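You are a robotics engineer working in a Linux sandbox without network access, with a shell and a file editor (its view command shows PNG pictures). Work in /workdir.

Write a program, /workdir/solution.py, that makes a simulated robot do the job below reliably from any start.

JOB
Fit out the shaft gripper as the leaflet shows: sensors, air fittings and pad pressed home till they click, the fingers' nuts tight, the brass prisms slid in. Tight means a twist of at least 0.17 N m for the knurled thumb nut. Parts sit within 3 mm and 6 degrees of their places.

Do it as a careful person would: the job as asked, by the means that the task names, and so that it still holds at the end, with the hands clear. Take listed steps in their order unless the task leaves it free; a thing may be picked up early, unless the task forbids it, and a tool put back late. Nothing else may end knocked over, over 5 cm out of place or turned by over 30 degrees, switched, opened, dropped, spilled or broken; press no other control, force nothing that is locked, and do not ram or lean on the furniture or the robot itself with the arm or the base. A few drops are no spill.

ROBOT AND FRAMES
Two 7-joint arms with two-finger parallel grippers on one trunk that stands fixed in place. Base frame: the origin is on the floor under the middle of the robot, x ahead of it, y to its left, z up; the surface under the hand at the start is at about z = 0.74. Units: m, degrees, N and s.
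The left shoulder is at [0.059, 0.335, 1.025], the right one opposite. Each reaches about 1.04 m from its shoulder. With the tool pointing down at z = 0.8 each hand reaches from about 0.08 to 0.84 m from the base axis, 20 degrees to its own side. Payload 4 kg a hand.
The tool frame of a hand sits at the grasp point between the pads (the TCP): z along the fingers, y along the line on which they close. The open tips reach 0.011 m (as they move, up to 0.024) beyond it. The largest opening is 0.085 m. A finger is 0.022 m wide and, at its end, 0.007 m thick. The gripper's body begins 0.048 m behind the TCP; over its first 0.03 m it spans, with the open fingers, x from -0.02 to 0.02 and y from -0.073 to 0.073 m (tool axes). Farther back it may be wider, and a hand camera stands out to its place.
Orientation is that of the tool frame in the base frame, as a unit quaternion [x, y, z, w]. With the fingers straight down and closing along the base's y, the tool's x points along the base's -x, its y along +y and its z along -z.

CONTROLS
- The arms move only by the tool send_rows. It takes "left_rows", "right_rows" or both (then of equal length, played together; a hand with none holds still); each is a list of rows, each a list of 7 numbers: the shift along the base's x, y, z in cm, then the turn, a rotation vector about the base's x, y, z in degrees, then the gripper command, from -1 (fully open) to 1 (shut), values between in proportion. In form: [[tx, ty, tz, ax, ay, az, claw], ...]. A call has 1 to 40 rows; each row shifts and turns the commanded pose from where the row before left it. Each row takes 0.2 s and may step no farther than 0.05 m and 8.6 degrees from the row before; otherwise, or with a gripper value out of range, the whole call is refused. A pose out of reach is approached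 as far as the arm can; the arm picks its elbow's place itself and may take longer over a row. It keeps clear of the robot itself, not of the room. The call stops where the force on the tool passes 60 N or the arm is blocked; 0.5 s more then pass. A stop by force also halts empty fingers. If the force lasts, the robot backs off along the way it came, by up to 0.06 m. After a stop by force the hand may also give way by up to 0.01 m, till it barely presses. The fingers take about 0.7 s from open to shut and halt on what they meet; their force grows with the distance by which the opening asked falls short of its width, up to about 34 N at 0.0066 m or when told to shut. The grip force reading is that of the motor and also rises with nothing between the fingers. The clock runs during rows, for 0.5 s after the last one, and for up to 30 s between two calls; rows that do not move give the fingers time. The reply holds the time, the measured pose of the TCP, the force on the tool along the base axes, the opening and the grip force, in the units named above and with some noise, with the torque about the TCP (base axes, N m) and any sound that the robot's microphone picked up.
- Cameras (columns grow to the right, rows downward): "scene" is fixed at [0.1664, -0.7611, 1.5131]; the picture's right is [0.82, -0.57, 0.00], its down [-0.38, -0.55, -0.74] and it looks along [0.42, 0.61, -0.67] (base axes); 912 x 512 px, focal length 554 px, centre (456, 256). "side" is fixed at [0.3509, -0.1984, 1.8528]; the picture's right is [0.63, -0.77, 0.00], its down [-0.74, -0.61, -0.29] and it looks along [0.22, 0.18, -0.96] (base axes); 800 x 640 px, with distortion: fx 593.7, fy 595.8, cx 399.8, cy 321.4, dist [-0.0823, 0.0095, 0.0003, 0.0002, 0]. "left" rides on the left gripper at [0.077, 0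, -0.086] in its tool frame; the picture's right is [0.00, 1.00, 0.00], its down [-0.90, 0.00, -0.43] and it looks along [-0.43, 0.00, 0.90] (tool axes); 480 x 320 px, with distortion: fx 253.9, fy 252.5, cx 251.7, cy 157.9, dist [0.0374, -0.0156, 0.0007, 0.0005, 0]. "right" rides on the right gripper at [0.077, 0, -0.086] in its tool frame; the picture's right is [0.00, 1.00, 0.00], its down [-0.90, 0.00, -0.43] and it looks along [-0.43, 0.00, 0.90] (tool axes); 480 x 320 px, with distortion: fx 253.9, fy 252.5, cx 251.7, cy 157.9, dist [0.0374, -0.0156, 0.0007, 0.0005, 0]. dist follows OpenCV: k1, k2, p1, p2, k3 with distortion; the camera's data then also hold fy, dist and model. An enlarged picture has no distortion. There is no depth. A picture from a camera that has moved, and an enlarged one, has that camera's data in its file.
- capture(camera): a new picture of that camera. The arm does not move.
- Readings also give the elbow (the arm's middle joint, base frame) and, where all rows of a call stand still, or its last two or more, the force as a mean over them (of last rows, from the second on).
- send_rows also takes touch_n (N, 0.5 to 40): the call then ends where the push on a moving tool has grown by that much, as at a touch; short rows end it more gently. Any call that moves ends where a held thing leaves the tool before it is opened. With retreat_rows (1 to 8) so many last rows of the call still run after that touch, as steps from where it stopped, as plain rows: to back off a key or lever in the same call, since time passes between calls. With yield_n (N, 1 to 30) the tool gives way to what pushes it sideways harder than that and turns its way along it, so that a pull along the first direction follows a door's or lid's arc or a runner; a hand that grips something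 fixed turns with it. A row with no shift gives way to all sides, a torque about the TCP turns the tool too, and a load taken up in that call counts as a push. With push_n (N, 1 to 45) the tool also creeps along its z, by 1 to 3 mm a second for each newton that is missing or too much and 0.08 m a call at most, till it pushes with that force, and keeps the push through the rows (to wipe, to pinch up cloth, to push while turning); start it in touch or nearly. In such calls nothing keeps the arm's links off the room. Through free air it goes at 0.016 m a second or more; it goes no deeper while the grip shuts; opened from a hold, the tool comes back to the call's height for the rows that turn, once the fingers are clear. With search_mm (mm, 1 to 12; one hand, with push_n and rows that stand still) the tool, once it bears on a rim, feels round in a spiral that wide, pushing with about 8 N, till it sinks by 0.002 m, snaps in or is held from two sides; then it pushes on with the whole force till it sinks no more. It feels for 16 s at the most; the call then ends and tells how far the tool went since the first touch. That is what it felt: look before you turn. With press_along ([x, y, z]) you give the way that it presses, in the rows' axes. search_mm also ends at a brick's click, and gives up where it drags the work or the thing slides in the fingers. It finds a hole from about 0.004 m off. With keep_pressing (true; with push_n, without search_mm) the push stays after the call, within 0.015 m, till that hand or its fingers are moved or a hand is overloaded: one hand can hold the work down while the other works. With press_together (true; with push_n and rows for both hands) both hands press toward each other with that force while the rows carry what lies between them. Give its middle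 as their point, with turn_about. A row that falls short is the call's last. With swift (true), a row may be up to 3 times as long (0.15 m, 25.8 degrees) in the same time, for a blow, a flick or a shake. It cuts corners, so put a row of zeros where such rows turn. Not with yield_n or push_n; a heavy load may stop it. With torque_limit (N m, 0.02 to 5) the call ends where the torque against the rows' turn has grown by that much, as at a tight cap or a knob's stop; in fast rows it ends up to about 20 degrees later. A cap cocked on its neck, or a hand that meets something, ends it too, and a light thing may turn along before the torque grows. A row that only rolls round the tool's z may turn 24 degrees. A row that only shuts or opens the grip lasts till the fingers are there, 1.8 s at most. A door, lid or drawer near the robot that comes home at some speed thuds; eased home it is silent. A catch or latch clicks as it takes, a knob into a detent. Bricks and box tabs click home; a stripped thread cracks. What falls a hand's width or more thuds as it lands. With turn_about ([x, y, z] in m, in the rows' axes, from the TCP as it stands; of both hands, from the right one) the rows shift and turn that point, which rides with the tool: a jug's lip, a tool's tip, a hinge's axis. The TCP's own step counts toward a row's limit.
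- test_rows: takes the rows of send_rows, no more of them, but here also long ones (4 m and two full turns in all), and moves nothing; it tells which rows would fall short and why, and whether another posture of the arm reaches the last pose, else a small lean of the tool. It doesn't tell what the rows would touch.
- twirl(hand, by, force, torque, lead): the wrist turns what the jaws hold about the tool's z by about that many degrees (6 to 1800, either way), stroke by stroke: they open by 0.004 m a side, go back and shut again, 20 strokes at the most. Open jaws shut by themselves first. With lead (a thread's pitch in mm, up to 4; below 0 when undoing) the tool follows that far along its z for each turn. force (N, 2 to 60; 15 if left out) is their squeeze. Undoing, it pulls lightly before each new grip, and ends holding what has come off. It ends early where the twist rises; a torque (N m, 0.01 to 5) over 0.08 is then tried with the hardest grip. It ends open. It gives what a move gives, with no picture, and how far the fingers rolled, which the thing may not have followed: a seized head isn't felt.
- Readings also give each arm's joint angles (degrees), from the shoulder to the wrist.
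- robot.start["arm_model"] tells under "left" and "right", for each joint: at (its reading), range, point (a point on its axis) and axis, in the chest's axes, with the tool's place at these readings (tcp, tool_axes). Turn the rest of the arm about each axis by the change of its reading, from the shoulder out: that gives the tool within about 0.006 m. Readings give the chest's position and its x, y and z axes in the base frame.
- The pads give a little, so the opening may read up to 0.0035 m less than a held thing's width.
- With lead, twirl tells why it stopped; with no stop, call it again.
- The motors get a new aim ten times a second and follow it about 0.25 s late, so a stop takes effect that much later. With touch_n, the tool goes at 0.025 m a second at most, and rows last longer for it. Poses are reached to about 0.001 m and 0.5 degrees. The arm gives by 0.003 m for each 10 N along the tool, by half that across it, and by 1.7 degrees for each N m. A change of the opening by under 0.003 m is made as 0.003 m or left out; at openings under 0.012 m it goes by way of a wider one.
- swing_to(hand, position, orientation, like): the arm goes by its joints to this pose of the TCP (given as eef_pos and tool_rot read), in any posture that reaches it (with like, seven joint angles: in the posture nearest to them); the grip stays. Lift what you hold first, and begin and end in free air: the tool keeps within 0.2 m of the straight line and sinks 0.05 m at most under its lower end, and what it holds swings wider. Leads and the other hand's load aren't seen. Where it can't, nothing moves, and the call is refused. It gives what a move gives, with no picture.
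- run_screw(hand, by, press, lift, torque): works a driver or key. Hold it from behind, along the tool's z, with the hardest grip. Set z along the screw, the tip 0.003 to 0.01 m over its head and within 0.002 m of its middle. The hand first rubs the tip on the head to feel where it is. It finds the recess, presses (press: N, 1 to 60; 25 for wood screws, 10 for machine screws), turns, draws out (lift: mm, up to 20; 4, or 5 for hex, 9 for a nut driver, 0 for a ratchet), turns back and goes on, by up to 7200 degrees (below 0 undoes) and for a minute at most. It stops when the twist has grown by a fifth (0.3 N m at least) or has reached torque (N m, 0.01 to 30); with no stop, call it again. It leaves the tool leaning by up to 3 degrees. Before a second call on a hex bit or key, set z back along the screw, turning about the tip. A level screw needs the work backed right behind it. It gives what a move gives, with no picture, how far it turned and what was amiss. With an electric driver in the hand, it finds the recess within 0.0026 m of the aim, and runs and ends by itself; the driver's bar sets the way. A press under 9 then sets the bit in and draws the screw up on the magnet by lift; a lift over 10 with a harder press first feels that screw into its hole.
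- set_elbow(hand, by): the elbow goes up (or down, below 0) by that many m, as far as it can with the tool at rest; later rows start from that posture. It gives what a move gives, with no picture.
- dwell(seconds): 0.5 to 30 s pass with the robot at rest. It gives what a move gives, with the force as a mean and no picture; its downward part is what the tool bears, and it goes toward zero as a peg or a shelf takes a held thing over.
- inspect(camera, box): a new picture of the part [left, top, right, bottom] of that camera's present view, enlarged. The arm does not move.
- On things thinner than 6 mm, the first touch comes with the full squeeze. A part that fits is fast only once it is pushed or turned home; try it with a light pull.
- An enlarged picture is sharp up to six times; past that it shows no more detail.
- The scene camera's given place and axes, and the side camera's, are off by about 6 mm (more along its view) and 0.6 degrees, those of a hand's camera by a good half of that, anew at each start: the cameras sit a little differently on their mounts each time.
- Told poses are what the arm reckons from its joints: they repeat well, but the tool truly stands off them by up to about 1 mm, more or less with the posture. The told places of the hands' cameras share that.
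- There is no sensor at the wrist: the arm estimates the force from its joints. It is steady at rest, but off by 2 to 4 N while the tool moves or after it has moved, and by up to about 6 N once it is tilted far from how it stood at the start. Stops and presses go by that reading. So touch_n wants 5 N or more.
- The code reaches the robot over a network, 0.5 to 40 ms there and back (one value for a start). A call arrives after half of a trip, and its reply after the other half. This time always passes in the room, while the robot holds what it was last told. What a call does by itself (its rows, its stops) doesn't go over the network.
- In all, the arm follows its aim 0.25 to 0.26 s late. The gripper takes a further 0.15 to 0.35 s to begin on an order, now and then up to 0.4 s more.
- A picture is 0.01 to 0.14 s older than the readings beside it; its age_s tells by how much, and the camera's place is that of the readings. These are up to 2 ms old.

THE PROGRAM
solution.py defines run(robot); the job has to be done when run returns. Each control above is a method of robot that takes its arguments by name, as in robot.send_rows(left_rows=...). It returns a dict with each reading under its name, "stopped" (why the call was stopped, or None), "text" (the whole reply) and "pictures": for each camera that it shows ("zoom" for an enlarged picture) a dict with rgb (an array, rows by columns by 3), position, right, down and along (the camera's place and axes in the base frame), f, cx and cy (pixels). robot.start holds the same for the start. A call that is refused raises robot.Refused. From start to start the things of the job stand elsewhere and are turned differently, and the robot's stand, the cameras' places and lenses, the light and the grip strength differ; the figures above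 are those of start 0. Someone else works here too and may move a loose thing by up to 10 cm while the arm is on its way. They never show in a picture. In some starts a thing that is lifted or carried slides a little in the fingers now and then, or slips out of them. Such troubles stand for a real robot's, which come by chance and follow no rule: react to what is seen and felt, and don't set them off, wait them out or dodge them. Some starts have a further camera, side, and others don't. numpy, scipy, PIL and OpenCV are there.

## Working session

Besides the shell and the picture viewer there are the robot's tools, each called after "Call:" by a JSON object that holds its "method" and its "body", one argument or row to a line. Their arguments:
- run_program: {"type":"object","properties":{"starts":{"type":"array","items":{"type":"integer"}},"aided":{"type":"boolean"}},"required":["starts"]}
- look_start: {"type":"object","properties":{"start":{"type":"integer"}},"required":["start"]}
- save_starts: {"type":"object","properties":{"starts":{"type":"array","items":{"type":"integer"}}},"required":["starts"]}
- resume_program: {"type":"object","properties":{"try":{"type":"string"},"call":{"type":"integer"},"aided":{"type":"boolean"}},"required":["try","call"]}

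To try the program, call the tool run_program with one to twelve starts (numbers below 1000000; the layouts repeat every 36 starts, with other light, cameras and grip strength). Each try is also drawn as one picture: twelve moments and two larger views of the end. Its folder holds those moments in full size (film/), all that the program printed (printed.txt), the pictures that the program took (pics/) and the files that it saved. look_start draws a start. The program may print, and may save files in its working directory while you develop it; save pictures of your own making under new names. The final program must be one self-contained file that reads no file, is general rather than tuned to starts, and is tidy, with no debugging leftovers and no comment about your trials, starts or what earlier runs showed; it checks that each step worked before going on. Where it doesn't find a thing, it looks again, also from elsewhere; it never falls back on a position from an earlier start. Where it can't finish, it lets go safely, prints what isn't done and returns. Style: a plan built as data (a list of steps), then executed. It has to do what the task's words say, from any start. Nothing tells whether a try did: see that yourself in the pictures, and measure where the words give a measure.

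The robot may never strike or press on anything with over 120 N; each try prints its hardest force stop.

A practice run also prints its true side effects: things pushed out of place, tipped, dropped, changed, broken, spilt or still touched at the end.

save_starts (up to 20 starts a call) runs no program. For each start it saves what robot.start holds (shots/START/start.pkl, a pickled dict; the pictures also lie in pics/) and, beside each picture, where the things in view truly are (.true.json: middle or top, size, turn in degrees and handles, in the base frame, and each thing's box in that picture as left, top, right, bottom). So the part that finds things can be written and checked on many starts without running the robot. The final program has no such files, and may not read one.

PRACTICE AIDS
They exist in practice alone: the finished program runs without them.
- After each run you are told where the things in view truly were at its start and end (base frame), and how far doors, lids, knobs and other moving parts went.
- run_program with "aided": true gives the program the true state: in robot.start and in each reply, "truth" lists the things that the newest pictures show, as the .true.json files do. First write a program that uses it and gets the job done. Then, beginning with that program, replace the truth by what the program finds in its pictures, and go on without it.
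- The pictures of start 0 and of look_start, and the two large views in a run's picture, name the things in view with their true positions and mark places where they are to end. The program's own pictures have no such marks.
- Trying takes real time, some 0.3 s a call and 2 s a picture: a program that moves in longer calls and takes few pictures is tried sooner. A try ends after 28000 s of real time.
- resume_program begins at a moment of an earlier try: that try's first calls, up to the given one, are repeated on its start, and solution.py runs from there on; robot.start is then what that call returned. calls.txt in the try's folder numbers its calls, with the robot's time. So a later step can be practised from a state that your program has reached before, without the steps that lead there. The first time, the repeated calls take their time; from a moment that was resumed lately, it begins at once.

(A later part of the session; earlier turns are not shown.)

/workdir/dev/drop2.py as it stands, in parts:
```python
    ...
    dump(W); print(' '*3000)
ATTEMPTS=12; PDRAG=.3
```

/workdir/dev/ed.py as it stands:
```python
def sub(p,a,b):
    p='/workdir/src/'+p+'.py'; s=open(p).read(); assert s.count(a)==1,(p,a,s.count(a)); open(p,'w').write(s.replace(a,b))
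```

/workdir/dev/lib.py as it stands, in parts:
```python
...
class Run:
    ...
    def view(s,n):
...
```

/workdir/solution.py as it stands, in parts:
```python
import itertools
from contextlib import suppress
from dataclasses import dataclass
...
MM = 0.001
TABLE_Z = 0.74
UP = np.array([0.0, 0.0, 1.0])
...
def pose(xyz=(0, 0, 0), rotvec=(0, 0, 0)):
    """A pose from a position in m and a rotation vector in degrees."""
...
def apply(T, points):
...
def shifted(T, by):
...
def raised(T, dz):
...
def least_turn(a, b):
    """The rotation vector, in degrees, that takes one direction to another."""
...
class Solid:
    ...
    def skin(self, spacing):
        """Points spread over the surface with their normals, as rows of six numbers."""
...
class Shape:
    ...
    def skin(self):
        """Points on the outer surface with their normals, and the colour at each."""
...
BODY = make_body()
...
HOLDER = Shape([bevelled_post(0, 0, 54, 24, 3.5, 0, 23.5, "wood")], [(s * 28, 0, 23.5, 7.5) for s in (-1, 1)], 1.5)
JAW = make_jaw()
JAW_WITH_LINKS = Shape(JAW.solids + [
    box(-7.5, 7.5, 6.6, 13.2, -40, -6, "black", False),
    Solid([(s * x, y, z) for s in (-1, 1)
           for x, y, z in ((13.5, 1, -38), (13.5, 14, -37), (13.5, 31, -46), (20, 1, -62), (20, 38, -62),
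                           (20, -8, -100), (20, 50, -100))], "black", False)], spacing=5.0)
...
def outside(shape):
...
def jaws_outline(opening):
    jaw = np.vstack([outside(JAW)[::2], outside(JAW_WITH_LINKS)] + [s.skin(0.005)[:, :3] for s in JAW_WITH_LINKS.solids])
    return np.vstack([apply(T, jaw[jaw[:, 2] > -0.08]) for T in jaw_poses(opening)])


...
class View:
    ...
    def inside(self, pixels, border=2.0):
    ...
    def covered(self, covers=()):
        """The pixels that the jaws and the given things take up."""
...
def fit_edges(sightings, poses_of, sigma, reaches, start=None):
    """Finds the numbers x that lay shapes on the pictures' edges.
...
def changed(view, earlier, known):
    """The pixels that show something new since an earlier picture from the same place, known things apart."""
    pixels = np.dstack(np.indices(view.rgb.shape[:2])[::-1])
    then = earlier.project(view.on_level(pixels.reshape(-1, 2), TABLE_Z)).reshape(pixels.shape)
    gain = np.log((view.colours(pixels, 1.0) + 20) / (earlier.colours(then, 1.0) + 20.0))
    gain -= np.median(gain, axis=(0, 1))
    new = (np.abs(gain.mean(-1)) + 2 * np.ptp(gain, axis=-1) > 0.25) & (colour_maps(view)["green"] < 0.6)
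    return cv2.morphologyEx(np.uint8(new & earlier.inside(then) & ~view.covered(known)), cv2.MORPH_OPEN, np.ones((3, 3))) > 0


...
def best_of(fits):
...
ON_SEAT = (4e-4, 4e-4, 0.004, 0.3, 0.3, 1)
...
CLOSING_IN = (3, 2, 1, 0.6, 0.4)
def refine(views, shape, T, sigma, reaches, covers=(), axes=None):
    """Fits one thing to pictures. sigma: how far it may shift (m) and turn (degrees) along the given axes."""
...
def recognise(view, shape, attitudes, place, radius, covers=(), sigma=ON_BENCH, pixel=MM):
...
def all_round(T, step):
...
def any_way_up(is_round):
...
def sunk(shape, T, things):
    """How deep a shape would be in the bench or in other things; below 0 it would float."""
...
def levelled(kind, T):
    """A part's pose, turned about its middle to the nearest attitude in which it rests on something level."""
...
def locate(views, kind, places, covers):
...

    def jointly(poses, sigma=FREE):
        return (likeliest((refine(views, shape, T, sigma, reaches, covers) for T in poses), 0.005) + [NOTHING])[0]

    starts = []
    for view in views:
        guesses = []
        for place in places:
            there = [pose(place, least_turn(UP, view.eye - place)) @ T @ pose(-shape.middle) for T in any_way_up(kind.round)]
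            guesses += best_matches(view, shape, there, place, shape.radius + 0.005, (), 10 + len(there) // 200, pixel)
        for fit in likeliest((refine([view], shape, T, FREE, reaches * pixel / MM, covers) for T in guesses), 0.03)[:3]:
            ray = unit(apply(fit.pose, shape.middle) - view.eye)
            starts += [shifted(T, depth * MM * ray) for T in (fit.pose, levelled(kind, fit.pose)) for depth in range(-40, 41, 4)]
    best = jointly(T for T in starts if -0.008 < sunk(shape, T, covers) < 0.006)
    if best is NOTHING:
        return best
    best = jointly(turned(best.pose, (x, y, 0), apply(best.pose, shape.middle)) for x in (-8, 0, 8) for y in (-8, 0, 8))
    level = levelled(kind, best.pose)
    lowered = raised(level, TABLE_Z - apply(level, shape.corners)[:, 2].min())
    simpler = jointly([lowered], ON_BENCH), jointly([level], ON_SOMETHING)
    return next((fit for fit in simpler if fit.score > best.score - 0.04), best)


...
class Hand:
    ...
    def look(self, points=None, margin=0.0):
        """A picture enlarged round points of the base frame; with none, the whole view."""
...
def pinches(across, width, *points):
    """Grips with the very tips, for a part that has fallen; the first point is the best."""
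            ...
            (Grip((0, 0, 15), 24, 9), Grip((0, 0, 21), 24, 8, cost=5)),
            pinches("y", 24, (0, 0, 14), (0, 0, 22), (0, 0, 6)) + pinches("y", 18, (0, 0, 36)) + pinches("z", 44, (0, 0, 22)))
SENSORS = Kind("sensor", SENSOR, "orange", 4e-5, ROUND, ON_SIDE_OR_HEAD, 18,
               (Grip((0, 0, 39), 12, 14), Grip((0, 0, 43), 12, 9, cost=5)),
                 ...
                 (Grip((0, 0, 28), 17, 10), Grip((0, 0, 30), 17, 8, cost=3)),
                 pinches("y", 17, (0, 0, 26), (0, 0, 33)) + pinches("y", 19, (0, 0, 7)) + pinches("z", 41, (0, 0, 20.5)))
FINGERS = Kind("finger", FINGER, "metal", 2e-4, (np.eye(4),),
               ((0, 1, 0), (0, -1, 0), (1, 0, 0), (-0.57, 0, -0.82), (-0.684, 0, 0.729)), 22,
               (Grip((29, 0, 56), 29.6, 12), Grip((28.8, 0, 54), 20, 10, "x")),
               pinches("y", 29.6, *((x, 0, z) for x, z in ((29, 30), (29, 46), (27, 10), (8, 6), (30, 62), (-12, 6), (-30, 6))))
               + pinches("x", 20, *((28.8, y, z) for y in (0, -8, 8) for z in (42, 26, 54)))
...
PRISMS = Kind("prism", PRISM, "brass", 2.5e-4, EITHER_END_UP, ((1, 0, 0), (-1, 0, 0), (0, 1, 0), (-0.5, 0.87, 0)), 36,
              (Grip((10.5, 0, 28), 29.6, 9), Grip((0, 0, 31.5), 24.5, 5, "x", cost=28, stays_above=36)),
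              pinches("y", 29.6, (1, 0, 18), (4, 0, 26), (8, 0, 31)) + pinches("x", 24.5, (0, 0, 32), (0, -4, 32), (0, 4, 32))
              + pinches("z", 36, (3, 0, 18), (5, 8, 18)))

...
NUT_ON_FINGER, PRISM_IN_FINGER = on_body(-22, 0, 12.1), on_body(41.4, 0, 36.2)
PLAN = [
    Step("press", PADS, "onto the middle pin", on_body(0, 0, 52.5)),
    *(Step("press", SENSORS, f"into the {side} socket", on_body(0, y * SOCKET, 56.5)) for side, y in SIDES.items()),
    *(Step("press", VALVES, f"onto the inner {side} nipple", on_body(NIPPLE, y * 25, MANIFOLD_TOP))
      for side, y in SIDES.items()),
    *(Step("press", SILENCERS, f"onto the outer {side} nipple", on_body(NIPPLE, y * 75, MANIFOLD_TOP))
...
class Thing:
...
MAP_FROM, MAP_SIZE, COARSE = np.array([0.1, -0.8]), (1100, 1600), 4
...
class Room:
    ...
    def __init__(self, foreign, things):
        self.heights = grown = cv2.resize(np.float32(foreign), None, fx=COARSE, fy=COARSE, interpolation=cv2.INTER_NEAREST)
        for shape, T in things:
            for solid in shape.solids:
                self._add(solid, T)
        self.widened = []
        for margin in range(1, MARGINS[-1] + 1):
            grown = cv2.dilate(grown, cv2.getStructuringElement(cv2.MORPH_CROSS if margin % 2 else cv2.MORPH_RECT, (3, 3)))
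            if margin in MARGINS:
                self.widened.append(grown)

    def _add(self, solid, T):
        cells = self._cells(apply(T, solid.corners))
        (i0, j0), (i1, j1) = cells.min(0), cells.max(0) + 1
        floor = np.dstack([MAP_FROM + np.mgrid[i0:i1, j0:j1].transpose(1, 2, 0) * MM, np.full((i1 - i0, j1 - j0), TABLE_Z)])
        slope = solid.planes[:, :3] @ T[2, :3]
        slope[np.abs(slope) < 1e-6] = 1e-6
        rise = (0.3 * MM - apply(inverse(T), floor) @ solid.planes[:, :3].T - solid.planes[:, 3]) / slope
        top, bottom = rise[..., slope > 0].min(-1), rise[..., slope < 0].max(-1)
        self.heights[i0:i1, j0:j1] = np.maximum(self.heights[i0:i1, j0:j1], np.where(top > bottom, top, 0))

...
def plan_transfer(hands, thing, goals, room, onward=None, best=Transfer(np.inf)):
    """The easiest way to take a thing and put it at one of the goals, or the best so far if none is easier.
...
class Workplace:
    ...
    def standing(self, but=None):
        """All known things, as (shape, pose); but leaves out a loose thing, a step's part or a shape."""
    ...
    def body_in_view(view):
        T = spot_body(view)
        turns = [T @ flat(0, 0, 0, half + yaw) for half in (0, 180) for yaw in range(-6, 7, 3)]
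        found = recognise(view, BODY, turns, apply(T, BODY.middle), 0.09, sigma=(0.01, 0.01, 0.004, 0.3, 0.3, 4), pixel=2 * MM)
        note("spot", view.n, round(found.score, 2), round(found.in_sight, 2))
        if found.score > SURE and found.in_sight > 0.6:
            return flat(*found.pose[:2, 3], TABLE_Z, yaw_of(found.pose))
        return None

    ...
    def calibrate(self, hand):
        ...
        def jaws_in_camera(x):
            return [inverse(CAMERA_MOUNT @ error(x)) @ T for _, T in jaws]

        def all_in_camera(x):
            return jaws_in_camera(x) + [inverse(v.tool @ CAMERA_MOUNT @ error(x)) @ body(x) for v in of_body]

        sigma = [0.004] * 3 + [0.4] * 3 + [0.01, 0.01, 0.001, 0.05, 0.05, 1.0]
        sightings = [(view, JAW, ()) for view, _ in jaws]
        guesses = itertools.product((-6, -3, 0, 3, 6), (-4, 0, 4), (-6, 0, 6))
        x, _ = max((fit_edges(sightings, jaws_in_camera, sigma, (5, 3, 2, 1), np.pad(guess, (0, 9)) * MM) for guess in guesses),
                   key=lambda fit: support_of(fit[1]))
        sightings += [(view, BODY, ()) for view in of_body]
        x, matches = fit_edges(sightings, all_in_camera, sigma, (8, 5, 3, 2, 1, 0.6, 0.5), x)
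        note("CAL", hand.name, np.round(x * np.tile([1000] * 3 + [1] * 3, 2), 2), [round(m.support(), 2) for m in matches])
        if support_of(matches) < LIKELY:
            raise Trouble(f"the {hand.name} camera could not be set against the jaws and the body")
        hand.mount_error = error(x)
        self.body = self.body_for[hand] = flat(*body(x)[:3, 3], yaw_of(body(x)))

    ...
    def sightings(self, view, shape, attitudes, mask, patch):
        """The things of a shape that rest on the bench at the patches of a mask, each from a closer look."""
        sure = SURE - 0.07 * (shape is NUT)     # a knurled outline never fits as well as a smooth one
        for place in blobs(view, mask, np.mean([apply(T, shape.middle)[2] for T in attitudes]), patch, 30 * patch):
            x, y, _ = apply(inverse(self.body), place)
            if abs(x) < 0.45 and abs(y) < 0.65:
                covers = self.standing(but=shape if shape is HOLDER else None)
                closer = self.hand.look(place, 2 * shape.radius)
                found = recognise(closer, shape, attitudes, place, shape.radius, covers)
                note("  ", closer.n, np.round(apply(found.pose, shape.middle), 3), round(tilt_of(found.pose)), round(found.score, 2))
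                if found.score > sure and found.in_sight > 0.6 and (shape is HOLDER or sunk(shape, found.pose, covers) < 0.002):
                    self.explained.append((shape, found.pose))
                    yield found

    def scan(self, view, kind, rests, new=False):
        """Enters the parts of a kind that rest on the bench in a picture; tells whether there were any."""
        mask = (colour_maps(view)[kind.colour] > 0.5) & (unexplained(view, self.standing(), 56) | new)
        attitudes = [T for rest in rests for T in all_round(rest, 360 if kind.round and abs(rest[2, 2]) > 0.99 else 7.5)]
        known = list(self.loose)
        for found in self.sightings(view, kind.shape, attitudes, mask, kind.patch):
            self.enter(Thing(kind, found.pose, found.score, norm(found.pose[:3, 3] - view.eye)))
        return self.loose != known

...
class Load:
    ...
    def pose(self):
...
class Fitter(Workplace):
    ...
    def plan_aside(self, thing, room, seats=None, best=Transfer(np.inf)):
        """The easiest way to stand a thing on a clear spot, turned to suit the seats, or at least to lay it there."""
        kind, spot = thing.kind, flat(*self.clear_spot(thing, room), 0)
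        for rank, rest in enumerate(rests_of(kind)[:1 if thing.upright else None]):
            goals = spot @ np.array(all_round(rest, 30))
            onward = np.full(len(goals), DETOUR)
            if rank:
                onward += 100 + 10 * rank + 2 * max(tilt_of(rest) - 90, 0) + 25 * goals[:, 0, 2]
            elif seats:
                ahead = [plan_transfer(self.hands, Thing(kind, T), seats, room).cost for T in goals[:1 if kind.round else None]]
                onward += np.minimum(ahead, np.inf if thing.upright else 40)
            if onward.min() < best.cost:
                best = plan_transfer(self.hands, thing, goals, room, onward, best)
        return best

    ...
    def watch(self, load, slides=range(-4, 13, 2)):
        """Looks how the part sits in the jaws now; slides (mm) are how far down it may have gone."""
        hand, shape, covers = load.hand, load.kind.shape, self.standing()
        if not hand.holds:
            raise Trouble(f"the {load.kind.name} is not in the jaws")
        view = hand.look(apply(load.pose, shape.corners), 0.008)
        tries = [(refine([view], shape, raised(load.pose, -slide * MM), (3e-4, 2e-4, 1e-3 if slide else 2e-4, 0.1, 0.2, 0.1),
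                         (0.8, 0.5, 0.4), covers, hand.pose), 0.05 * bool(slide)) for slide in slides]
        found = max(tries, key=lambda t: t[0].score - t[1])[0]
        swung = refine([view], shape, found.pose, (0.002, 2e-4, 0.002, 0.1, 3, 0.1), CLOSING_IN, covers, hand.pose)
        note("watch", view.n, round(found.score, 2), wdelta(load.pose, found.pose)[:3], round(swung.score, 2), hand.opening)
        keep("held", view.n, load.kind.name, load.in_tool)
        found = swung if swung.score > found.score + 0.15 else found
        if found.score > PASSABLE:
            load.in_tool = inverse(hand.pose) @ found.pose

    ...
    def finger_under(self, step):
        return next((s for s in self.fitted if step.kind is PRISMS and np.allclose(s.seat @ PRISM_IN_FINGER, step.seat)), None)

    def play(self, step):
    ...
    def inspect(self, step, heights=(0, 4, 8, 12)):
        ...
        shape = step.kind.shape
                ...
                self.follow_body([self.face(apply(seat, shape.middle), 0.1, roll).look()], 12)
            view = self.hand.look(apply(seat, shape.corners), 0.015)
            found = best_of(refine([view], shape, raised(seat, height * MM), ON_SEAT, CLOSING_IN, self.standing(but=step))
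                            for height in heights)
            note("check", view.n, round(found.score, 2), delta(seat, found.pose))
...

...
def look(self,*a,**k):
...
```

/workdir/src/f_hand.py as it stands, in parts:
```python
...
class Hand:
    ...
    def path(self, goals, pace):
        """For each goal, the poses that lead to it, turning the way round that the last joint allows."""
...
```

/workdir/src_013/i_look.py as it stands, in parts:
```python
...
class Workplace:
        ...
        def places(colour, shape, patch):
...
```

```bash
cd /workdir/dev; python - <<'E'
from ed import sub
sub('a_geom','import itertools\n','''"""Fits out the shaft gripper as its leaflet shows.

PLAN lists the steps in the leaflet's order. The hands' cameras find the body and the parts by their shapes; each step
is then carried out and checked by sight, sound and force before the next one begins.
"""

import itertools
''')
sub('c_kit','''    jaw = np.vstack([outside(JAW)[::2], outside(JAW_WITH_LINKS)] + [s.skin(0.005)[:, :3] for s in JAW_WITH_LINKS.solids])
''','''    skins = [solid.skin(0.005)[:, :3] for solid in JAW_WITH_LINKS.solids]
    jaw = np.vstack([outside(JAW)[::2], outside(JAW_WITH_LINKS), *skins])
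''')
sub('e_find','''    return cv2.morphologyEx(np.uint8(new & earlier.inside(then) & ~view.covered(known)), cv2.MORPH_OPEN, np.ones((3, 3))) > 0
''','''    new &= earlier.inside(then) & ~view.covered(known)
    return cv2.morphologyEx(np.uint8(new), cv2.MORPH_OPEN, np.ones((3, 3))) > 0
''')
sub('e_find','''            there = [pose(place, least_turn(UP, view.eye - place)) @ T @ pose(-shape.middle) for T in any_way_up(kind.round)]
''','''            facing = pose(place, least_turn(UP, view.eye - place))
            there = [facing @ T @ pose(-shape.middle) for T in any_way_up(kind.round)]
''')
sub('e_find','''            starts += [shifted(T, depth * MM * ray) for T in (fit.pose, levelled(kind, fit.pose)) for depth in range(-40, 41, 4)]
''','''            starts += [shifted(T, depth * MM * ray)
                       for T in (fit.pose, levelled(kind, fit.pose)) for depth in range(-40, 41, 4)]
''')
sub('g_plan','''(0, 0, 36)) + pinches("z", 44, (0, 0, 22)))''','''(0, 0, 36))
            + pinches("z", 44, (0, 0, 22)))''')
sub('g_plan','''(0, 0, 7)) + pinches("z", 41, (0, 0, 20.5)))''','''(0, 0, 7))
                 + pinches("z", 41, (0, 0, 20.5)))''')
sub('g_plan','''pinches("y", 29.6, *((x, 0, z) for x, z in ((29, 30), (29, 46), (27, 10), (8, 6), (30, 62), (-12, 6), (-30, 6))))''',
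'''pinches("y", 29.6, (29, 0, 30), (29, 0, 46), (27, 0, 10), (8, 0, 6), (30, 0, 62),
                       (-12, 0, 6), (-30, 0, 6))''')
sub('g_plan','''(8, 0, 31)) + pinches("x", 24.5''','''(8, 0, 31))
              + pinches("x", 24.5''')
sub('h_bench','''cv2.resize(np.float32(foreign), None, fx=COARSE, fy=COARSE, interpolation=cv2.INTER_NEAREST)''','''np.float32(foreign).repeat(COARSE, 0).repeat(COARSE, 1)''')
sub('h_bench','''            grown = cv2.dilate(grown, cv2.getStructuringElement(cv2.MORPH_CROSS if margin % 2 else cv2.MORPH_RECT, (3, 3)))
''','''            kernel = cv2.getStructuringElement(cv2.MORPH_CROSS if margin % 2 else cv2.MORPH_RECT, (3, 3))
            grown = cv2.dilate(grown, kernel)
''')
sub('h_bench','''        floor = np.dstack([MAP_FROM + np.mgrid[i0:i1, j0:j1].transpose(1, 2, 0) * MM, np.full((i1 - i0, j1 - j0), TABLE_Z)])
''','''        places = MAP_FROM + np.mgrid[i0:i1, j0:j1].transpose(1, 2, 0) * MM
        floor = np.dstack([places, np.full(places.shape[:2], TABLE_Z)])
''')
sub('i_look','''        found = recognise(view, BODY, turns, apply(T, BODY.middle), 0.09, sigma=(0.01, 0.01, 0.004, 0.3, 0.3, 4), pixel=2 * MM)
''','''        found = recognise(view, BODY, turns, apply(T, BODY.middle), 0.09,
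                          sigma=(0.01, 0.01, 0.004, 0.3, 0.3, 4), pixel=2 * MM)
''')
sub('i_look','''        guesses = itertools.product((-6, -3, 0, 3, 6), (-4, 0, 4), (-6, 0, 6))
        x, _ = max((fit_edges(sightings, jaws_in_camera, sigma, (5, 3, 2, 1), np.pad(guess, (0, 9)) * MM) for guess in guesses),
''','''        guesses = (np.pad(shift, (0, 9)) * MM for shift in itertools.product((-6, -3, 0, 3, 6), (-4, 0, 4), (-6, 0, 6)))
        x, _ = max((fit_edges(sightings, jaws_in_camera, sigma, (5, 3, 2, 1), guess) for guess in guesses),
''')
sub('i_look','''                if found.score > sure and found.in_sight > 0.6 and (shape is HOLDER or sunk(shape, found.pose, covers) < 0.002):
''','''                has_room = shape is HOLDER or sunk(shape, found.pose, covers) < 0.002
                if found.score > sure and found.in_sight > 0.6 and has_room:
''')
sub('i_look','''        attitudes = [T for rest in rests for T in all_round(rest, 360 if kind.round and abs(rest[2, 2]) > 0.99 else 7.5)]
''','''        attitudes = [T for rest in rests
                     for T in all_round(rest, 360 if kind.round and abs(rest[2, 2]) > 0.99 else 7.5)]
''')
sub('j_job','''                ahead = [plan_transfer(self.hands, Thing(kind, T), seats, room).cost for T in goals[:1 if kind.round else None]]
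''','''                ahead = [plan_transfer(self.hands, Thing(kind, T), seats, room).cost
                         for T in goals[:1 if kind.round else None]]
''')
sub('j_job','''        tries = [(refine([view], shape, raised(load.pose, -slide * MM), (3e-4, 2e-4, 1e-3 if slide else 2e-4, 0.1, 0.2, 0.1),
                         (0.8, 0.5, 0.4), covers, hand.pose), 0.05 * bool(slide)) for slide in slides]
        found = max(tries, key=lambda t: t[0].score - t[1])[0]
''','''        fits = {slide: refine([view], shape, raised(load.pose, -slide * MM),
                              (3e-4, 2e-4, 1e-3 if slide else 2e-4, 0.1, 0.2, 0.1), (0.8, 0.5, 0.4), covers, hand.pose)
                for slide in slides}
        found = fits[max(fits, key=lambda slide: fits[slide].score - 0.05 * bool(slide))]
''')
sub('j_job','''        return next((s for s in self.fitted if step.kind is PRISMS and np.allclose(s.seat @ PRISM_IN_FINGER, step.seat)), None)
''','''        return next((s for s in self.fitted if np.allclose(s.seat @ PRISM_IN_FINGER, step.seat)), None)
''')
sub('j_job','''            view = self.hand.look(apply(seat, shape.corners), 0.015)
            found = best_of(refine([view], shape, raised(seat, height * MM), ON_SEAT, CLOSING_IN, self.standing(but=step))
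''','''            view, covers = self.hand.look(apply(seat, shape.corners), 0.015), self.standing(but=step)
            found = best_of(refine([view], shape, raised(seat, height * MM), ON_SEAT, CLOSING_IN, covers)
''')
E
cd ..; python build.py; grep -nE '^.{121,}$' solution.py; grep -nE "#|print\(" solution.py | grep -v "# --" | cut -c1-150 | tail -48; python -m pyflakes solution.py 2>&1 | head -3
```

```text
2117 lines
264:# The body's frame: origin on the bench under the middle pin, x away from the air nipples, y along the slides.
632:    support: float      # the share of its visible edges that the pictures bear out
633:    colour: float       # the share of its visible surface that has the right colour
634:    in_sight: float     # the share of its edges that nothing hides
635:    length: float       # that of its visible edges, mm
790:GIVE = 1.7      # degrees for each N m
836:        self.shunned = []       # tool poses at which something went wrong
1029:    at: tuple                   # the part's point between the pads
1031:    beyond: float               # how far the tips reach past that point
1032:    across: str = "y"           # the part's axis along which the jaws close
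1034:    stays_above: float = 0.0    # the height over the seat below which the jaws have no room
1035:    aside: float = 0.0          # how far off the pads' middle the point is
1049:    patch: float        # the least area of that colour that it shows, m^2
1050:    alike: tuple        # the turns that leave it as it was
1051:    falls: tuple        # the sides on which it can lie, the handiest first
1052:    lead_in: float      # how far above its seat it meets its pin, socket or slot, mm
1053:    grips: tuple        # those with which it can be seated
1063:    action: str         # "press", "set", "screw" or "slide"
1066:    seat: np.ndarray    # the part's pose in the body's frame
1138:    seen_from: float = 0.0      # the camera's distance when the pose was measured
1256:    tool: np.ndarray    # in the part's frame
1258:    gap: float          # how much wider than the part the jaws are as they come
1404:        self.hand = None        # the one at work
1406:        self.body_for = {}      # the body's pose as each arm reckons it
1408:        self.fitted = {}        # for each step, its part's pose in the body's frame
1409:        self.overviews = []     # whole pictures, each with its map of green
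1410:        self.first_looks = {}   # for each hand and station, its picture before anything was moved
1411:        self.explained = []     # all that was ever found in the overviews, as (shape, pose)
1570:        sure = SURE - 0.07 * (shape is NUT)     # a knurled outline never fits as well as a smooth one
1697:READINGS = 18   # of the twist, to be averaged
1723:        self.leads = []     # where parts went missing, as (kind, place)
1732:                print(f"Trouble: {trouble}.")
1868:            print(f"Trouble: the {load.kind.name} slipped out of the jaws, perhaps onto its seat.")
1955:        # A prism's back is not chamfered, so it keeps off the finger, the more so where it hides it from the camera.
2007:        enough = SURE if shape is FINGER else LIKELY    # a bare slide looks much like a finger's foot
2068:        print(f"Screwed a nut {step.place} with a twist of {twist:.2f} N m.")
2115:        print(f"Not done: {step}.")
2117:        print("The shaft gripper is fitted out.")
python3.13: No module named pyflakes
```

```bash
cd /workdir; sed -i 's/PDRAG=.3/PDRAG=0/' dev/drop2.py; python build.py full drop drop2
```

```text
2255 lines
```

Call:
{"method": "run_program", "body": {
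  "starts": [84,85,86,87]
}}

```text
start 84: the program ran to its end; ended at 2467 s after 1375 calls; force stops 0; side effects: none; picture: runs/032_start84/film.png
truly, at the start (base frame, m): gripper finger middle [0.428, 0.032, 0.776], turned -179.0 degrees; prism insert middle [0.523, -0.201, 0.758], turned -159.0 degrees; gripper finger middle [0.581, 0.519, 0.776], turned 103.0 degrees; prism insert middle [0.397, -0.118, 0.758], turned -35.0 degrees; gripper finger middle [0.526, 0.261, 0.776], turned -122.0 degrees; prism insert middle [0.546, -0.137, 0.758], turned 6.0 degrees; gripper finger middle [0.855, 0.325, 0.776], turned -138.0 degrees; prism insert middle [0.474, -0.273, 0.758], turned 31.0 degrees; knurled thumb nut middle [0.768, 0.148, 0.752], turned -28.0 degrees; knurled thumb nut middle [0.452, 0.11, 0.752], turned -53.0 degrees; knurled thumb nut middle [0.673, 0.417, 0.752], turned -180.0 degrees; knurled thumb nut middle [0.373, 0.277, 0.752], turned 90.0 degrees; proximity sensor middle [0.639, -0.19, 0.775], turned -77.0 degrees; throttle valve middle [0.64, -0.108, 0.758], turned 166.0 degrees; air silencer middle [0.76, -0.316, 0.76], turned 165.0 degrees; proximity sensor middle [0.651, -0.245, 0.775], turned -77.0 degrees
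truly, at the end (base frame, m): gripper finger middle [0.595, 0.141, 0.836], turned -89.0 degrees; prism insert middle [0.668, 0.041, 0.854], turned 90.0 degrees; gripper finger middle [0.667, -0.001, 0.836], turned 90.0 degrees; prism insert middle [0.67, 0.086, 0.804], turned 2.0 degrees; gripper finger middle [0.667, 0.141, 0.836], turned -90.0 degrees; prism insert middle [0.668, 0.099, 0.854], turned -90.0 degrees; gripper finger middle [0.595, -0.001, 0.836], turned 89.0 degrees; prism insert middle [0.596, 0.099, 0.854], turned -89.0 degrees; knurled thumb nut middle [0.595, -0.023, 0.83], turned -25.0 degrees; knurled thumb nut middle [0.667, 0.163, 0.83], turned -91.0 degrees; knurled thumb nut middle [0.595, 0.163, 0.83], turned 64.0 degrees; knurled thumb nut middle [0.667, -0.023, 0.83], turned 160.0 degrees; proximity sensor middle [0.631, 0.132, 0.823], turned 98.0 degrees; throttle valve middle [0.549, 0.045, 0.788], turned 141.0 degrees; air silencer middle [0.549, 0.145, 0.791], turned 168.0 degrees; proximity sensor middle [0.631, 0.008, 0.823], turned -59.0 degrees

start 85: the program ran to its end; ended at 3873 s after 2082 calls; force stops 0; side effects: none; picture: runs/032_start85/film.png
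truly, at the start (base frame, m): gripper finger middle [0.627, 0.187, 0.776], turned 168.0 degrees; prism insert middle [0.484, -0.242, 0.758], turned -90.0 degrees; gripper finger middle [0.462, 0.359, 0.776], turned -79.0 degrees; prism insert middle [0.498, 0.117, 0.758], turned 179.0 degrees; gripper finger middle [0.705, 0.262, 0.776], turned -97.0 degrees; prism insert middle [0.597, -0.153, 0.758], turned -97.0 degrees; gripper finger middle [0.517, 0.269, 0.776], turned -15.0 degrees; prism insert middle [0.636, -0.198, 0.758], turned -109.0 degrees; knurled thumb nut middle [0.809, 0.243, 0.752], turned -46.0 degrees; knurled thumb nut middle [0.779, 0.429, 0.752], turned -68.0 degrees; knurled thumb nut middle [0.619, 0.436, 0.752], turned 143.0 degrees; knurled thumb nut middle [0.939, 0.239, 0.752], turned 151.0 degrees; proximity sensor middle [0.767, -0.217, 0.775], turned -72.0 degrees; throttle valve middle [0.492, -0.031, 0.758], turned -139.0 degrees; air silencer middle [0.54, -0.026, 0.76], turned -19.0 degrees; proximity sensor middle [0.784, -0.27, 0.775], turned -72.0 degrees
truly, at the end (base frame, m): gripper finger middle [0.717, -0.051, 0.836], turned 90.0 degrees; prism insert middle [0.325, -0.27, 0.752], turned 72.0 degrees; gripper finger middle [0.645, 0.091, 0.836], turned -89.0 degrees; prism insert middle [0.718, 0.049, 0.854], turned -89.0 degrees; gripper finger middle [0.717, 0.09, 0.836], turned -89.0 degrees; prism insert middle [0.484, -0.001, 0.754], turned 172.0 degrees; gripper finger middle [0.645, -0.051, 0.836], turned 89.0 degrees; prism insert middle [0.557, -0.062, 0.758], turned 114.0 degrees; knurled thumb nut middle [0.717, -0.073, 0.83], turned -35.0 degrees; knurled thumb nut middle [0.645, 0.113, 0.83], turned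 -145.0 degrees; knurled thumb nut middle [0.717, 0.113, 0.83], turned -177.0 degrees; knurled thumb nut middle [0.783, 0.076, 0.751], turned 77.0 degrees; proximity sensor middle [0.681, -0.042, 0.823], turned -95.0 degrees; throttle valve middle [0.599, -0.005, 0.788], turned 168.0 degrees; air silencer middle [0.599, 0.095, 0.791], turned 118.0 degrees; proximity sensor middle [0.681, 0.082, 0.823], turned 86.0 degrees

start 86: the program ran to its end; ended at 1804 s after 1150 calls; force stops 0; side effects: none; picture: runs/032_start86/film.png
truly, at the start (base frame, m): gripper finger middle [0.49, 0.321, 0.776], turned -20.0 degrees; prism insert middle [0.769, -0.375, 0.758], turned 123.0 degrees; gripper finger middle [0.601, 0.358, 0.776], turned -92.0 degrees; prism insert middle [0.808, -0.304, 0.758], turned 10.0 degrees; gripper finger middle [0.522, 0.098, 0.776], turned 164.0 degrees; prism insert middle [0.613, -0.478, 0.758], turned 80.0 degrees; gripper finger middle [0.814, 0.299, 0.776], turned -80.0 degrees; prism insert middle [0.55, -0.314, 0.758], turned 89.0 degrees; knurled thumb nut middle [0.702, 0.226, 0.752], turned -36.0 degrees; knurled thumb nut middle [0.69, 0.316, 0.752], turned 165.0 degrees; knurled thumb nut middle [0.436, 0.18, 0.752], turned -95.0 degrees; knurled thumb nut middle [0.856, 0.415, 0.752], turned -16.0 degrees; proximity sensor middle [0.673, -0.243, 0.775], turned -85.0 degrees; throttle valve middle [0.434, -0.356, 0.758], turned 102.0 degrees; air silencer middle [0.799, -0.03, 0.76], turned 156.0 degrees; proximity sensor middle [0.678, -0.299, 0.775], turned -85.0 degrees
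truly, at the end (base frame, m): gripper finger middle [0.645, 0.041, 0.836], turned -90.0 degrees; prism insert middle [0.718, -0.001, 0.854], turned -89.0 degrees; gripper finger middle [0.717, 0.041, 0.836], turned -89.0 degrees; prism insert middle [0.645, -0.001, 0.854], turned -90.0 degrees; gripper finger middle [0.717, -0.101, 0.836], turned 90.0 degrees; prism insert middle [0.717, -0.059, 0.854], turned 90.0 degrees; gripper finger middle [0.645, -0.101, 0.836], turned 89.0 degrees; prism insert middle [0.646, -0.059, 0.854], turned 89.0 degrees; knurled thumb nut middle [0.645, 0.063, 0.83], turned 62.0 degrees; knurled thumb nut middle [0.717, 0.063, 0.83], turned 1.0 degrees; knurled thumb nut middle [0.717, -0.123, 0.83], turned -4.0 degrees; knurled thumb nut middle [0.645, -0.123, 0.83], turned -123.0 degrees; proximity sensor middle [0.681, -0.092, 0.823], turned 92.0 degrees; throttle valve middle [0.599, -0.055, 0.788], turned 106.0 degrees; air silencer middle [0.599, -0.105, 0.791], turned 101.0 degrees; proximity sensor middle [0.681, 0.032, 0.823], turned -57.0 degrees

start 87: the program ran to its end; ended at 1894 s after 1127 calls; force stops 0; side effects: grip finger was dropped, not set down; grip prism was dropped, not set down; grip prism was dropped, not set down; grip prism was dropped, not set down; picture: runs/032_start87/film.png
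truly, at the start (base frame, m): gripper finger middle [0.391, 0.212, 0.776], turned 46.0 degrees; prism insert middle [0.572, 0.252, 0.758], turned -129.0 degrees; gripper finger middle [0.681, 0.506, 0.776], turned -53.0 degrees; prism insert middle [0.59, -0.112, 0.758], turned 171.0 degrees; gripper finger middle [0.67, 0.267, 0.776], turned -169.0 degrees; prism insert middle [0.686, -0.279, 0.758], turned 151.0 degrees; gripper finger middle [0.478, 0.353, 0.776], turned -40.0 degrees; prism insert middle [0.355, -0.196, 0.758], turned 43.0 degrees; knurled thumb nut middle [0.513, 0.448, 0.752], turned 19.0 degrees; knurled thumb nut middle [0.855, 0.459, 0.752], turned -11.0 degrees; knurled thumb nut middle [0.68, 0.344, 0.752], turned -51.0 degrees; knurled thumb nut middle [0.383, 0.12, 0.752], turned -149.0 degrees; proximity sensor middle [0.717, -0.149, 0.775], turned -110.0 degrees; throttle valve middle [0.724, 0.122, 0.758], turned 113.0 degrees; air silencer middle [0.529, -0.221, 0.76], turned 5.0 degrees; proximity sensor middle [0.697, -0.202, 0.775], turned -110.0 degrees
truly, at the end (base frame, m): gripper finger middle [0.667, -0.001, 0.836], turned 91.0 degrees; prism insert middle [0.594, 0.041, 0.854], turned 91.0 degrees; gripper finger middle [0.667, 0.141, 0.836], turned -90.0 degrees; prism insert middle [0.667, 0.041, 0.854], turned 90.0 degrees; gripper finger middle [0.595, 0.141, 0.836], turned -89.0 degrees; prism insert middle [0.596, 0.099, 0.854], turned -90.0 degrees; gripper finger middle [0.595, -0.001, 0.836], turned 91.0 degrees; prism insert middle [0.667, 0.099, 0.854], turned -90.0 degrees; knurled thumb nut middle [0.595, 0.163, 0.83], turned 72.0 degrees; knurled thumb nut middle [0.595, -0.023, 0.83], turned 146.0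 degrees; knurled thumb nut middle [0.667, 0.163, 0.83], turned -121.0 degrees; knurled thumb nut middle [0.667, -0.023, 0.83], turned -11.0 degrees; proximity sensor middle [0.631, 0.008, 0.823], turned 112.0 degrees; throttle valve middle [0.549, 0.045, 0.788], turned 146.0 degrees; air silencer middle [0.549, 0.145, 0.791], turned 35.0 degrees; proximity sensor middle [0.631, 0.132, 0.823], turned 85.0 degrees
```

```bash
cd /workdir; python build.py; for d in runs/032*; do echo $d snaps $(grep -c "HEARD.*snap" $d/printed.txt) overseat $(grep -c "slipped over" $d/printed.txt); done; python dev/lg.py '032*' 'TROUBLE(?!.*slipped)|STOPPED(?!.*held thing)|FAILED|GIVE|UNCOVER|DRAG|dragged|Error|STEPDONE.*(left \[.+\]|missing [1-9])' | grep -v "not on its seat" | cut -c1-130
```

```text
2117 lines
runs/032_start84 snaps 7 overseat 8
runs/032_start85 snaps 7 overseat 5
runs/032_start86 snaps 7 overseat 4
runs/032_start87 snaps 7 overseat 8
== 032_start84
83 TROUBLE the pad is no longer where it was
1288 STEPDONE 15 fallen left ['prism'] missing 0
1332 STEPDONE 16 fallen left ['prism'] missing 0
1368 STEPDONE 17 fallen left ['prism'] missing 0
1368 TROUBLE no prism is to be had
1369 FAILED 18 fallen left ['prism'] missing 0
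== 032_start85
202 GIVE UP dropped
211 TROUBLE dropped
273 DRAG throttle valve right [.612 .079 .78] 90 [.299 .954] by [-.029 -.008] lean 0
278 dragged [-29.3 -7.7 -2.2] [.6 .5 0]
295 DRAG throttle valve left [.609 .072 .78] 90 [.325 .946] by [-.03 0] lean 0
299 dragged [-30.2 -.3 -2.5] [1 .7 .5]
1060 DRAG thumb nut left [.785 .076 .752] 67 [-.144 .909] by [-0 -.03] lean 45
1064 dragged [-.5 -30.2 -2] [1.4 .4 1.6]
1069 DRAG thumb nut left [.783 .076 .751] 67 [-.2 .899] by [-0 -.03] lean 45
1073 dragged [.3 -30.5 -1.9] [1 .6 1.3]
1078 DRAG thumb nut left [.783 .076 .751] 67 [-.198 .899] by [-0 -.03] lean 45
1082 dragged [0 -29.8 -1.9] [1.5 .9 2.9]
1087 DRAG thumb nut left [.783 .076 .751] 67 [-.199 .899] by [-0 -.03] lean 45
1091 dragged [.3 -30.3 -2] [.9 -.2 2.6]
1096 DRAG thumb nut left [.783 .076 .752] 67 [-.198 .899] by [-0 -.03] lean 45
1100 dragged [-.5 -30.2 -3.4] [.4 .3 2.7]
1105 DRAG thumb nut left [.783 .076 .752] 67 [-.197 .899] by [-0 -.03] lean 45
1109 dragged [.4 -30.4 -2.9] [.8 .4 1.5]
1114 DRAG thumb nut left [.783 .076 .752] 67 [-.199 .899] by [-0 -.03] lean 45
1118 dragged [-.7 -30.4 -2.9] [1.4 .4 2.7]
1123 DRAG thumb nut left [.783 .076 .751] 67 [-.2 .899] by [-0 -.03] lean 45
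1127 dragged [-.1 -30.3 -2.4] [1.1 -.5 .8]
1132 DRAG thumb nut left [.783 .076 .752] 67 [-.199 .899] by [-0 -.03] lean 45
1136 dragged [-.6 -30.6 -3.3] [1.5 -.1 1.7]
1141 DRAG thumb nut left [.783 .076 .752] 67 [-.198 .899] by [-0 -.03] lean 45
1145 dragged [-.3 -30.1 -1.6] [1.1 .6 1]
1150 DRAG thumb nut left [.783 .076 .752] 67 [-.199 .899] by [-0 -.03] lean 45
1154 dragged [-.7 -30.3 -2.6] [1.5 -.3 .7]
1155 FAILED 14 fallen left [] missing 1
1257 STEPDONE 15 fallen left ['thumb nut'] missing 0
1360 GIVE UP the prism does not go in
1369 TROUBLE the prism does not go in
1380 GIVE UP the body is no longer where it was
1395 TROUBLE the gripper's body is no longer to be seen
1405 GIVE UP the body is no longer where it was
1420 TROUBLE the gripper's body is no longer to be seen
1431 GIVE UP the body is no longer where it was
1446 TROUBLE the gripper's body is no longer to be seen
1457 GIVE UP the body is no longer where it was
1472 TROUBLE the gripper's body is no longer to be seen
1482 GIVE UP the body is no longer where it was
1483 TROUBLE the right arm stopped: stopped in row 20 (right hand): the held thing left the tool; the commanded pose is now the me
1494 GIVE UP the body is no longer where it was
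1509 TROUBLE the gripper's body is no longer to be seen
1532 GIVE UP the body is no longer where it was
1547 TROUBLE the gripper's body is no longer to be seen
1557 GIVE UP the body is no longer where it was
1572 TROUBLE the gripper's body is no longer to be seen
1585 FAILED 16 fallen left ['thumb nut'] missing 1
1623 GIVE UP the body is no longer where it was
1624 TROUBLE the left arm stopped: stopped in row 9 (left hand): the held thing left the tool; the commanded pose is now the measu
1636 GIVE UP the body is no longer where it was
1651 TROUBLE the gripper's body is no longer to be seen
1661 GIVE UP the body is no longer where it was
1676 TROUBLE the gripper's body is no longer to be seen
1686 GIVE UP the body is no longer where it was
1701 TROUBLE the gripper's body is no longer to be seen
1711 GIVE UP the body is no longer where it was
1726 TROUBLE the gripper's body is no longer to be seen
1736 GIVE UP the body is no longer where it was
1751 TROUBLE the gripper's body is no longer to be seen
1774 GIVE UP the body is no longer where it was
1789 TROUBLE the gripper's body is no longer to be seen
1799 GIVE UP the body is no longer where it was
1814 TROUBLE the gripper's body is no longer to be seen
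1824 GIVE UP the body is no longer where it was
1839 TROUBLE the gripper's body is no longer to be seen
1839 FAILED 17 fallen left ['thumb nut'] missing 2
1864 GIVE UP the body is no longer where it was
1879 TROUBLE the gripper's body is no longer to be seen
1890 GIVE UP the body is no longer where it was
1905 TROUBLE the gripper's body is no longer to be seen
1916 GIVE UP the body is no longer where it was
1931 TROUBLE the gripper's body is no longer to be seen
1942 GIVE UP the body is no longer where it was
1957 TROUBLE the gripper's body is no longer to be seen
1967 GIVE UP the body is no longer where it was
1982 TROUBLE the gripper's body is no longer to be seen
1993 GIVE UP the body is no longer where it was
2008 TROUBLE the gripper's body is no longer to be seen
2041 GIVE UP the body is no longer where it was
2056 TROUBLE the gripper's body is no longer to be seen
2076 FAILED 18 fallen left ['thumb nut'] missing 2
== 032_start86
== 032_start87
87 TROUBLE the pad is no longer where it was
267 DRAG sensor left [.651 .06 .798] 90 [.329 .944] by [.03 0] lean 15
271 dragged [30 -.1 -7.5] [-2.4 -.3 .4]
708 TROUBLE the right arm stopped: right hand out of reach, approached as far as the arm can: row 21 (row 21: the arm would meet t
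709 TROUBLE the right arm stopped: right hand out of reach, approached as far as the arm can: row 1 (row 1: the arm would meet the
710 TROUBLE the right arm stopped: right hand out of reach, approached as far as the arm can: row 1 (row 1: the arm would meet the
711 TROUBLE the right arm stopped: right hand out of reach, approached as far as the arm can: row 1 (row 1: the arm would meet the
712 TROUBLE the right arm stopped: right hand out of reach, approached as far as the arm can: row 24 (row 24: the arm would meet t
713 TROUBLE the right arm stopped: right hand out of reach, approached as far as the arm can: row 2 (row 2: the arm would meet the
```

```bash
cd /workdir; python dev/lg.py '032_start85' '.' | awk '$1>=1257 && $1<=1420' | grep -v "better\|HOLE\|press" | cut -c1-120 | grep -v "watch.*\[0 0 0\]" | head -90
```

```text
1257 check 415 .81 [.5 .3 0 .2 .1 -.2]
1257 STEPDONE 15 fallen left ['thumb nut'] missing 0
1257 STEP slide a prism into the back right finger
1257 take left cost 40 lean 0 0 y (10.5, 0, 28) .0 [.498 -.102 .758] [.498 -.102 .74]
1260 pre 416 .8 [-.1 .7 0 0 0 .1]
1264 watch 417 .76 [.3 -.5 .1] .77 .03
1267 DROPPED row 14 [-.176 -.123 .073]
1267 TROUBLE the prism slipped out of the jaws
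1268 STEP slide a prism into the back right finger
1273 419 [.634 -.511 .752] 0 .27
1274 420 [.776 -.245 .752] 0 .77
1277 423 [.496 -.102 .758] 0 .79
1277 take left cost 25 lean 20 20 y (10.5, 0, 28) .0 [.496 -.102 .758] seat
1280 pre 424 .74 [.9 .3 .3 0 0 -.1]
1284 watch 425 .63 [0 .1 -.1] .65 .03
1286 watch 426 .69 [0 .2 0] .75 .03
1287 body 427 .65 [.3 .9 -.2]
1287 finger .83 [-.2 .7 .4]
1290 body 429 .55 [-.1 -.4 0]
1290 finger .86 [-.5 .5 .6]
1291 miss [-.1 0 37.6 -.9 .1 .1] [-.1 -.9 -.1]
1298 at [0 1.2 36.5 -1.2 0 .1] [.6 -1.2 2.5]
1302 body 432 .54 [-.2 .1 0]
1302 finger .86 [-.2 .7 .6]
1303 miss [.1 -.1 38.7 -1 .1 0] [.5 .8 -.6]
1310 at [0 -.2 36.6 -1.1 -.2 -.1] [1.8 .9 1.7]
1314 body 435 .54 [.3 0 0]
1314 finger .85 [-.2 .6 .6]
1315 miss [-.5 .1 38.1 -.8 .2 .1] [.3 .3 -.4]
1322 at [-.1 -.1 36.4 -1.2 0 -.1] [.4 -.4 2.1]
1326 body 438 .54 [-.2 0 0]
1326 finger .87 [-.3 .7 .6]
1327 miss [.2 -.1 38.1 -1.1 .1 .4] [.8 .4 .3]
1333 at [.3 .2 36.6 -1.1 .1 .4] [1.1 .1 3.1]
1337 body 441 .54 [.2 -.2 0]
1337 finger .85 [-.3 .7 .7]
1340 miss [-.1 -.4 37.7 -.9 .2 -.2] [1.3 .1 .2]
1347 at [-.6 .9 36.4 -.8 -.2 .3] [.3 -.6 1.2]
1351 body 444 .53 [.1 .1 0]
1351 finger .85 [0 .6 .7]
1352 miss [.2 -.1 38.3 -1.2 0 -.2] [-.4 -.4 -.6]
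1358 at [-.1 .5 36.6 -.9 -.1 .2] [-.1 0 1.6]
1360 GIVE UP the prism does not go in
1362 watch 446 .66 [.1 0 0] .66 .03
1364 down [1.2 .1 4 .2 -.3 -.1]
1369 refind .57 [.1 -.2 -1.3 0 0 .1]
1369 TROUBLE the prism does not go in
1369 STEP slide a prism into the back right finger
1369 take right cost 26 lean 20 20 y (10.5, 0, 28) .0 [.636 -.198 .758] seat
1372 pre 448 .91 [-.1 1.3 .4 0 0 .6]
1376 watch 449 .87 [-.1 .1 -.3] .87 .03
1378 watch 450 .74 [0 .1 -.1] .74 .03
1379 body 451 .26 [-.9 1.6 0]
1379 finger .12 [.4 -1.1 -.5]
1380 body 452 .26 [-1.7 2.1 -.7]
1380 GIVE UP the body is no longer where it was
1382 watch 453 .84 [0 .1 0] .83 .03
1384 down [.1 0 .4 .2 .4 0]
1389 refind .22 [20.2 6.2 0 0 0 -.1]
1392 refind .19 [16.6 4.6 -.5 0 0 6.3]
1395 refind .31 [31 19.5 .9 0 0 -.1]
1395 TROUBLE the gripper's body is no longer to be seen
1395 STEP slide a prism into the back right finger
1395 take right cost 20 lean 20 23 y (10.5, 0, 28) .0 [.484 -.242 .758] seat
1397 pre 457 .77 [-.3 1 .2 0 0 -.2]
1401 watch 458 .83 [0 -.2 .6] .84 .03
1403 watch 459 .85 [0 0 .3] .85 .03
1404 body 460 .15 [-1.8 -1.6 -.1]
1404 finger .34 [.3 -.5 -.7]
1405 body 461 .21 [-6.9 -1.2 .3]
1405 GIVE UP the body is no longer where it was
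1407 watch 462 .84 [-.1 0 -.1] .84 .03
1409 down [.6 0 .8 .2 .3 -.4]
1414 refind .23 [19.8 4.2 .1 0 0 -.3]
1417 refind .17 [24 -10.6 -.2 0 0 17.6]
1420 refind .27 [24.2 14.1 -.6 0 0 0]
1420 TROUBLE the gripper's body is no longer to be seen
1420 STEP slide a prism into the back right finger
1420 take left cost 29 lean 20 23 y (10.5, 0, 28) .0 [.496 -.102 .758] seat
```

```bash
cd /workdir/dev; python - <<'E'
from lib import *
err=lambda T:abs(T[:3,:3]@T[:3,:3].T-np.eye(3)).max()
R=Run('032_start85'); print(['%.0e'%err(s['body']) for s in R.SNAPS])
o=[]
for d in sorted(glob.glob('/workdir/runs/02[267]_*')+glob.glob('/workdir/runs/031*')):
    R=Run(os.path.basename(d)); s=R.SNAPS[-1]
    o.append(d[-2:]+':%.0e/%.0e'%(err(s['body']),max(err(k[3]) for k in R.KEPT if k[0]=='held')))
print(*o)
E
grep -n "body_for" ../src/*.py | cut -c1-170
```

```text
['1e-16', '2e-16', '4e-16', '4e-15', '1e-13', '3e-12', '1e-11', '6e-11', '2e-09', '4e-08', '1e-06', '5e-06', '2e-05', '1e-04', '6e-04', '6e-04', '3e-03', '6e-01', '6e-01', '6e-01', '6e-01']
52:1e-07/4e-15 53:4e-09/5e-15 54:1e-08/4e-15 55:3e-09/6e-15 56:4e-07/7e-15 57:2e-07/9e-15 58:2e-10/5e-15 59:1e-10/6e-15 60:1e-07/6e-15 61:1e-07/6e-15 62:4e-09/6e-15 63:1e-08/6e-15 64:5e-07/5e-15 65:4e-09/4e-15 66:4e-10/9e-15 67:3e-09/6e-15 68:7e-10/5e-15 69:5e-09/5e-15 70:1e-07/5e-15 71:1e-07/6e-15 72:1e-09/8e-15 73:2e-07/5e-15 74:8e-06/6e-15 75:4e-06/4e-15 76:5e-07/8e-15 77:2e-07/5e-15 78:2e-11/5e-15 79:5e-08/7e-15 80:9e-11/5e-15 81:7e-08/5e-15 82:2e-07/5e-15 83:7e-08/5e-15
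../src/i_look.py:18:        self.body_for = {}      # the body's pose as each arm reckons it
../src/i_look.py:54:            self.hand, self.body = hand, self.body_for.get(hand, self.body)
../src/i_look.py:139:        self.body = self.body_for[hand] = flat(*body(x)[:3, 3], yaw_of(body(x)))
../src/i_look.py:148:            self.body_for = {hand: found.pose @ inverse(self.body) @ T for hand, T in self.body_for.items()}
../src/i_look.py:162:                self.body, self.body_for = moved @ self.body, {h: moved @ T for h, T in self.body_for.items()}
```

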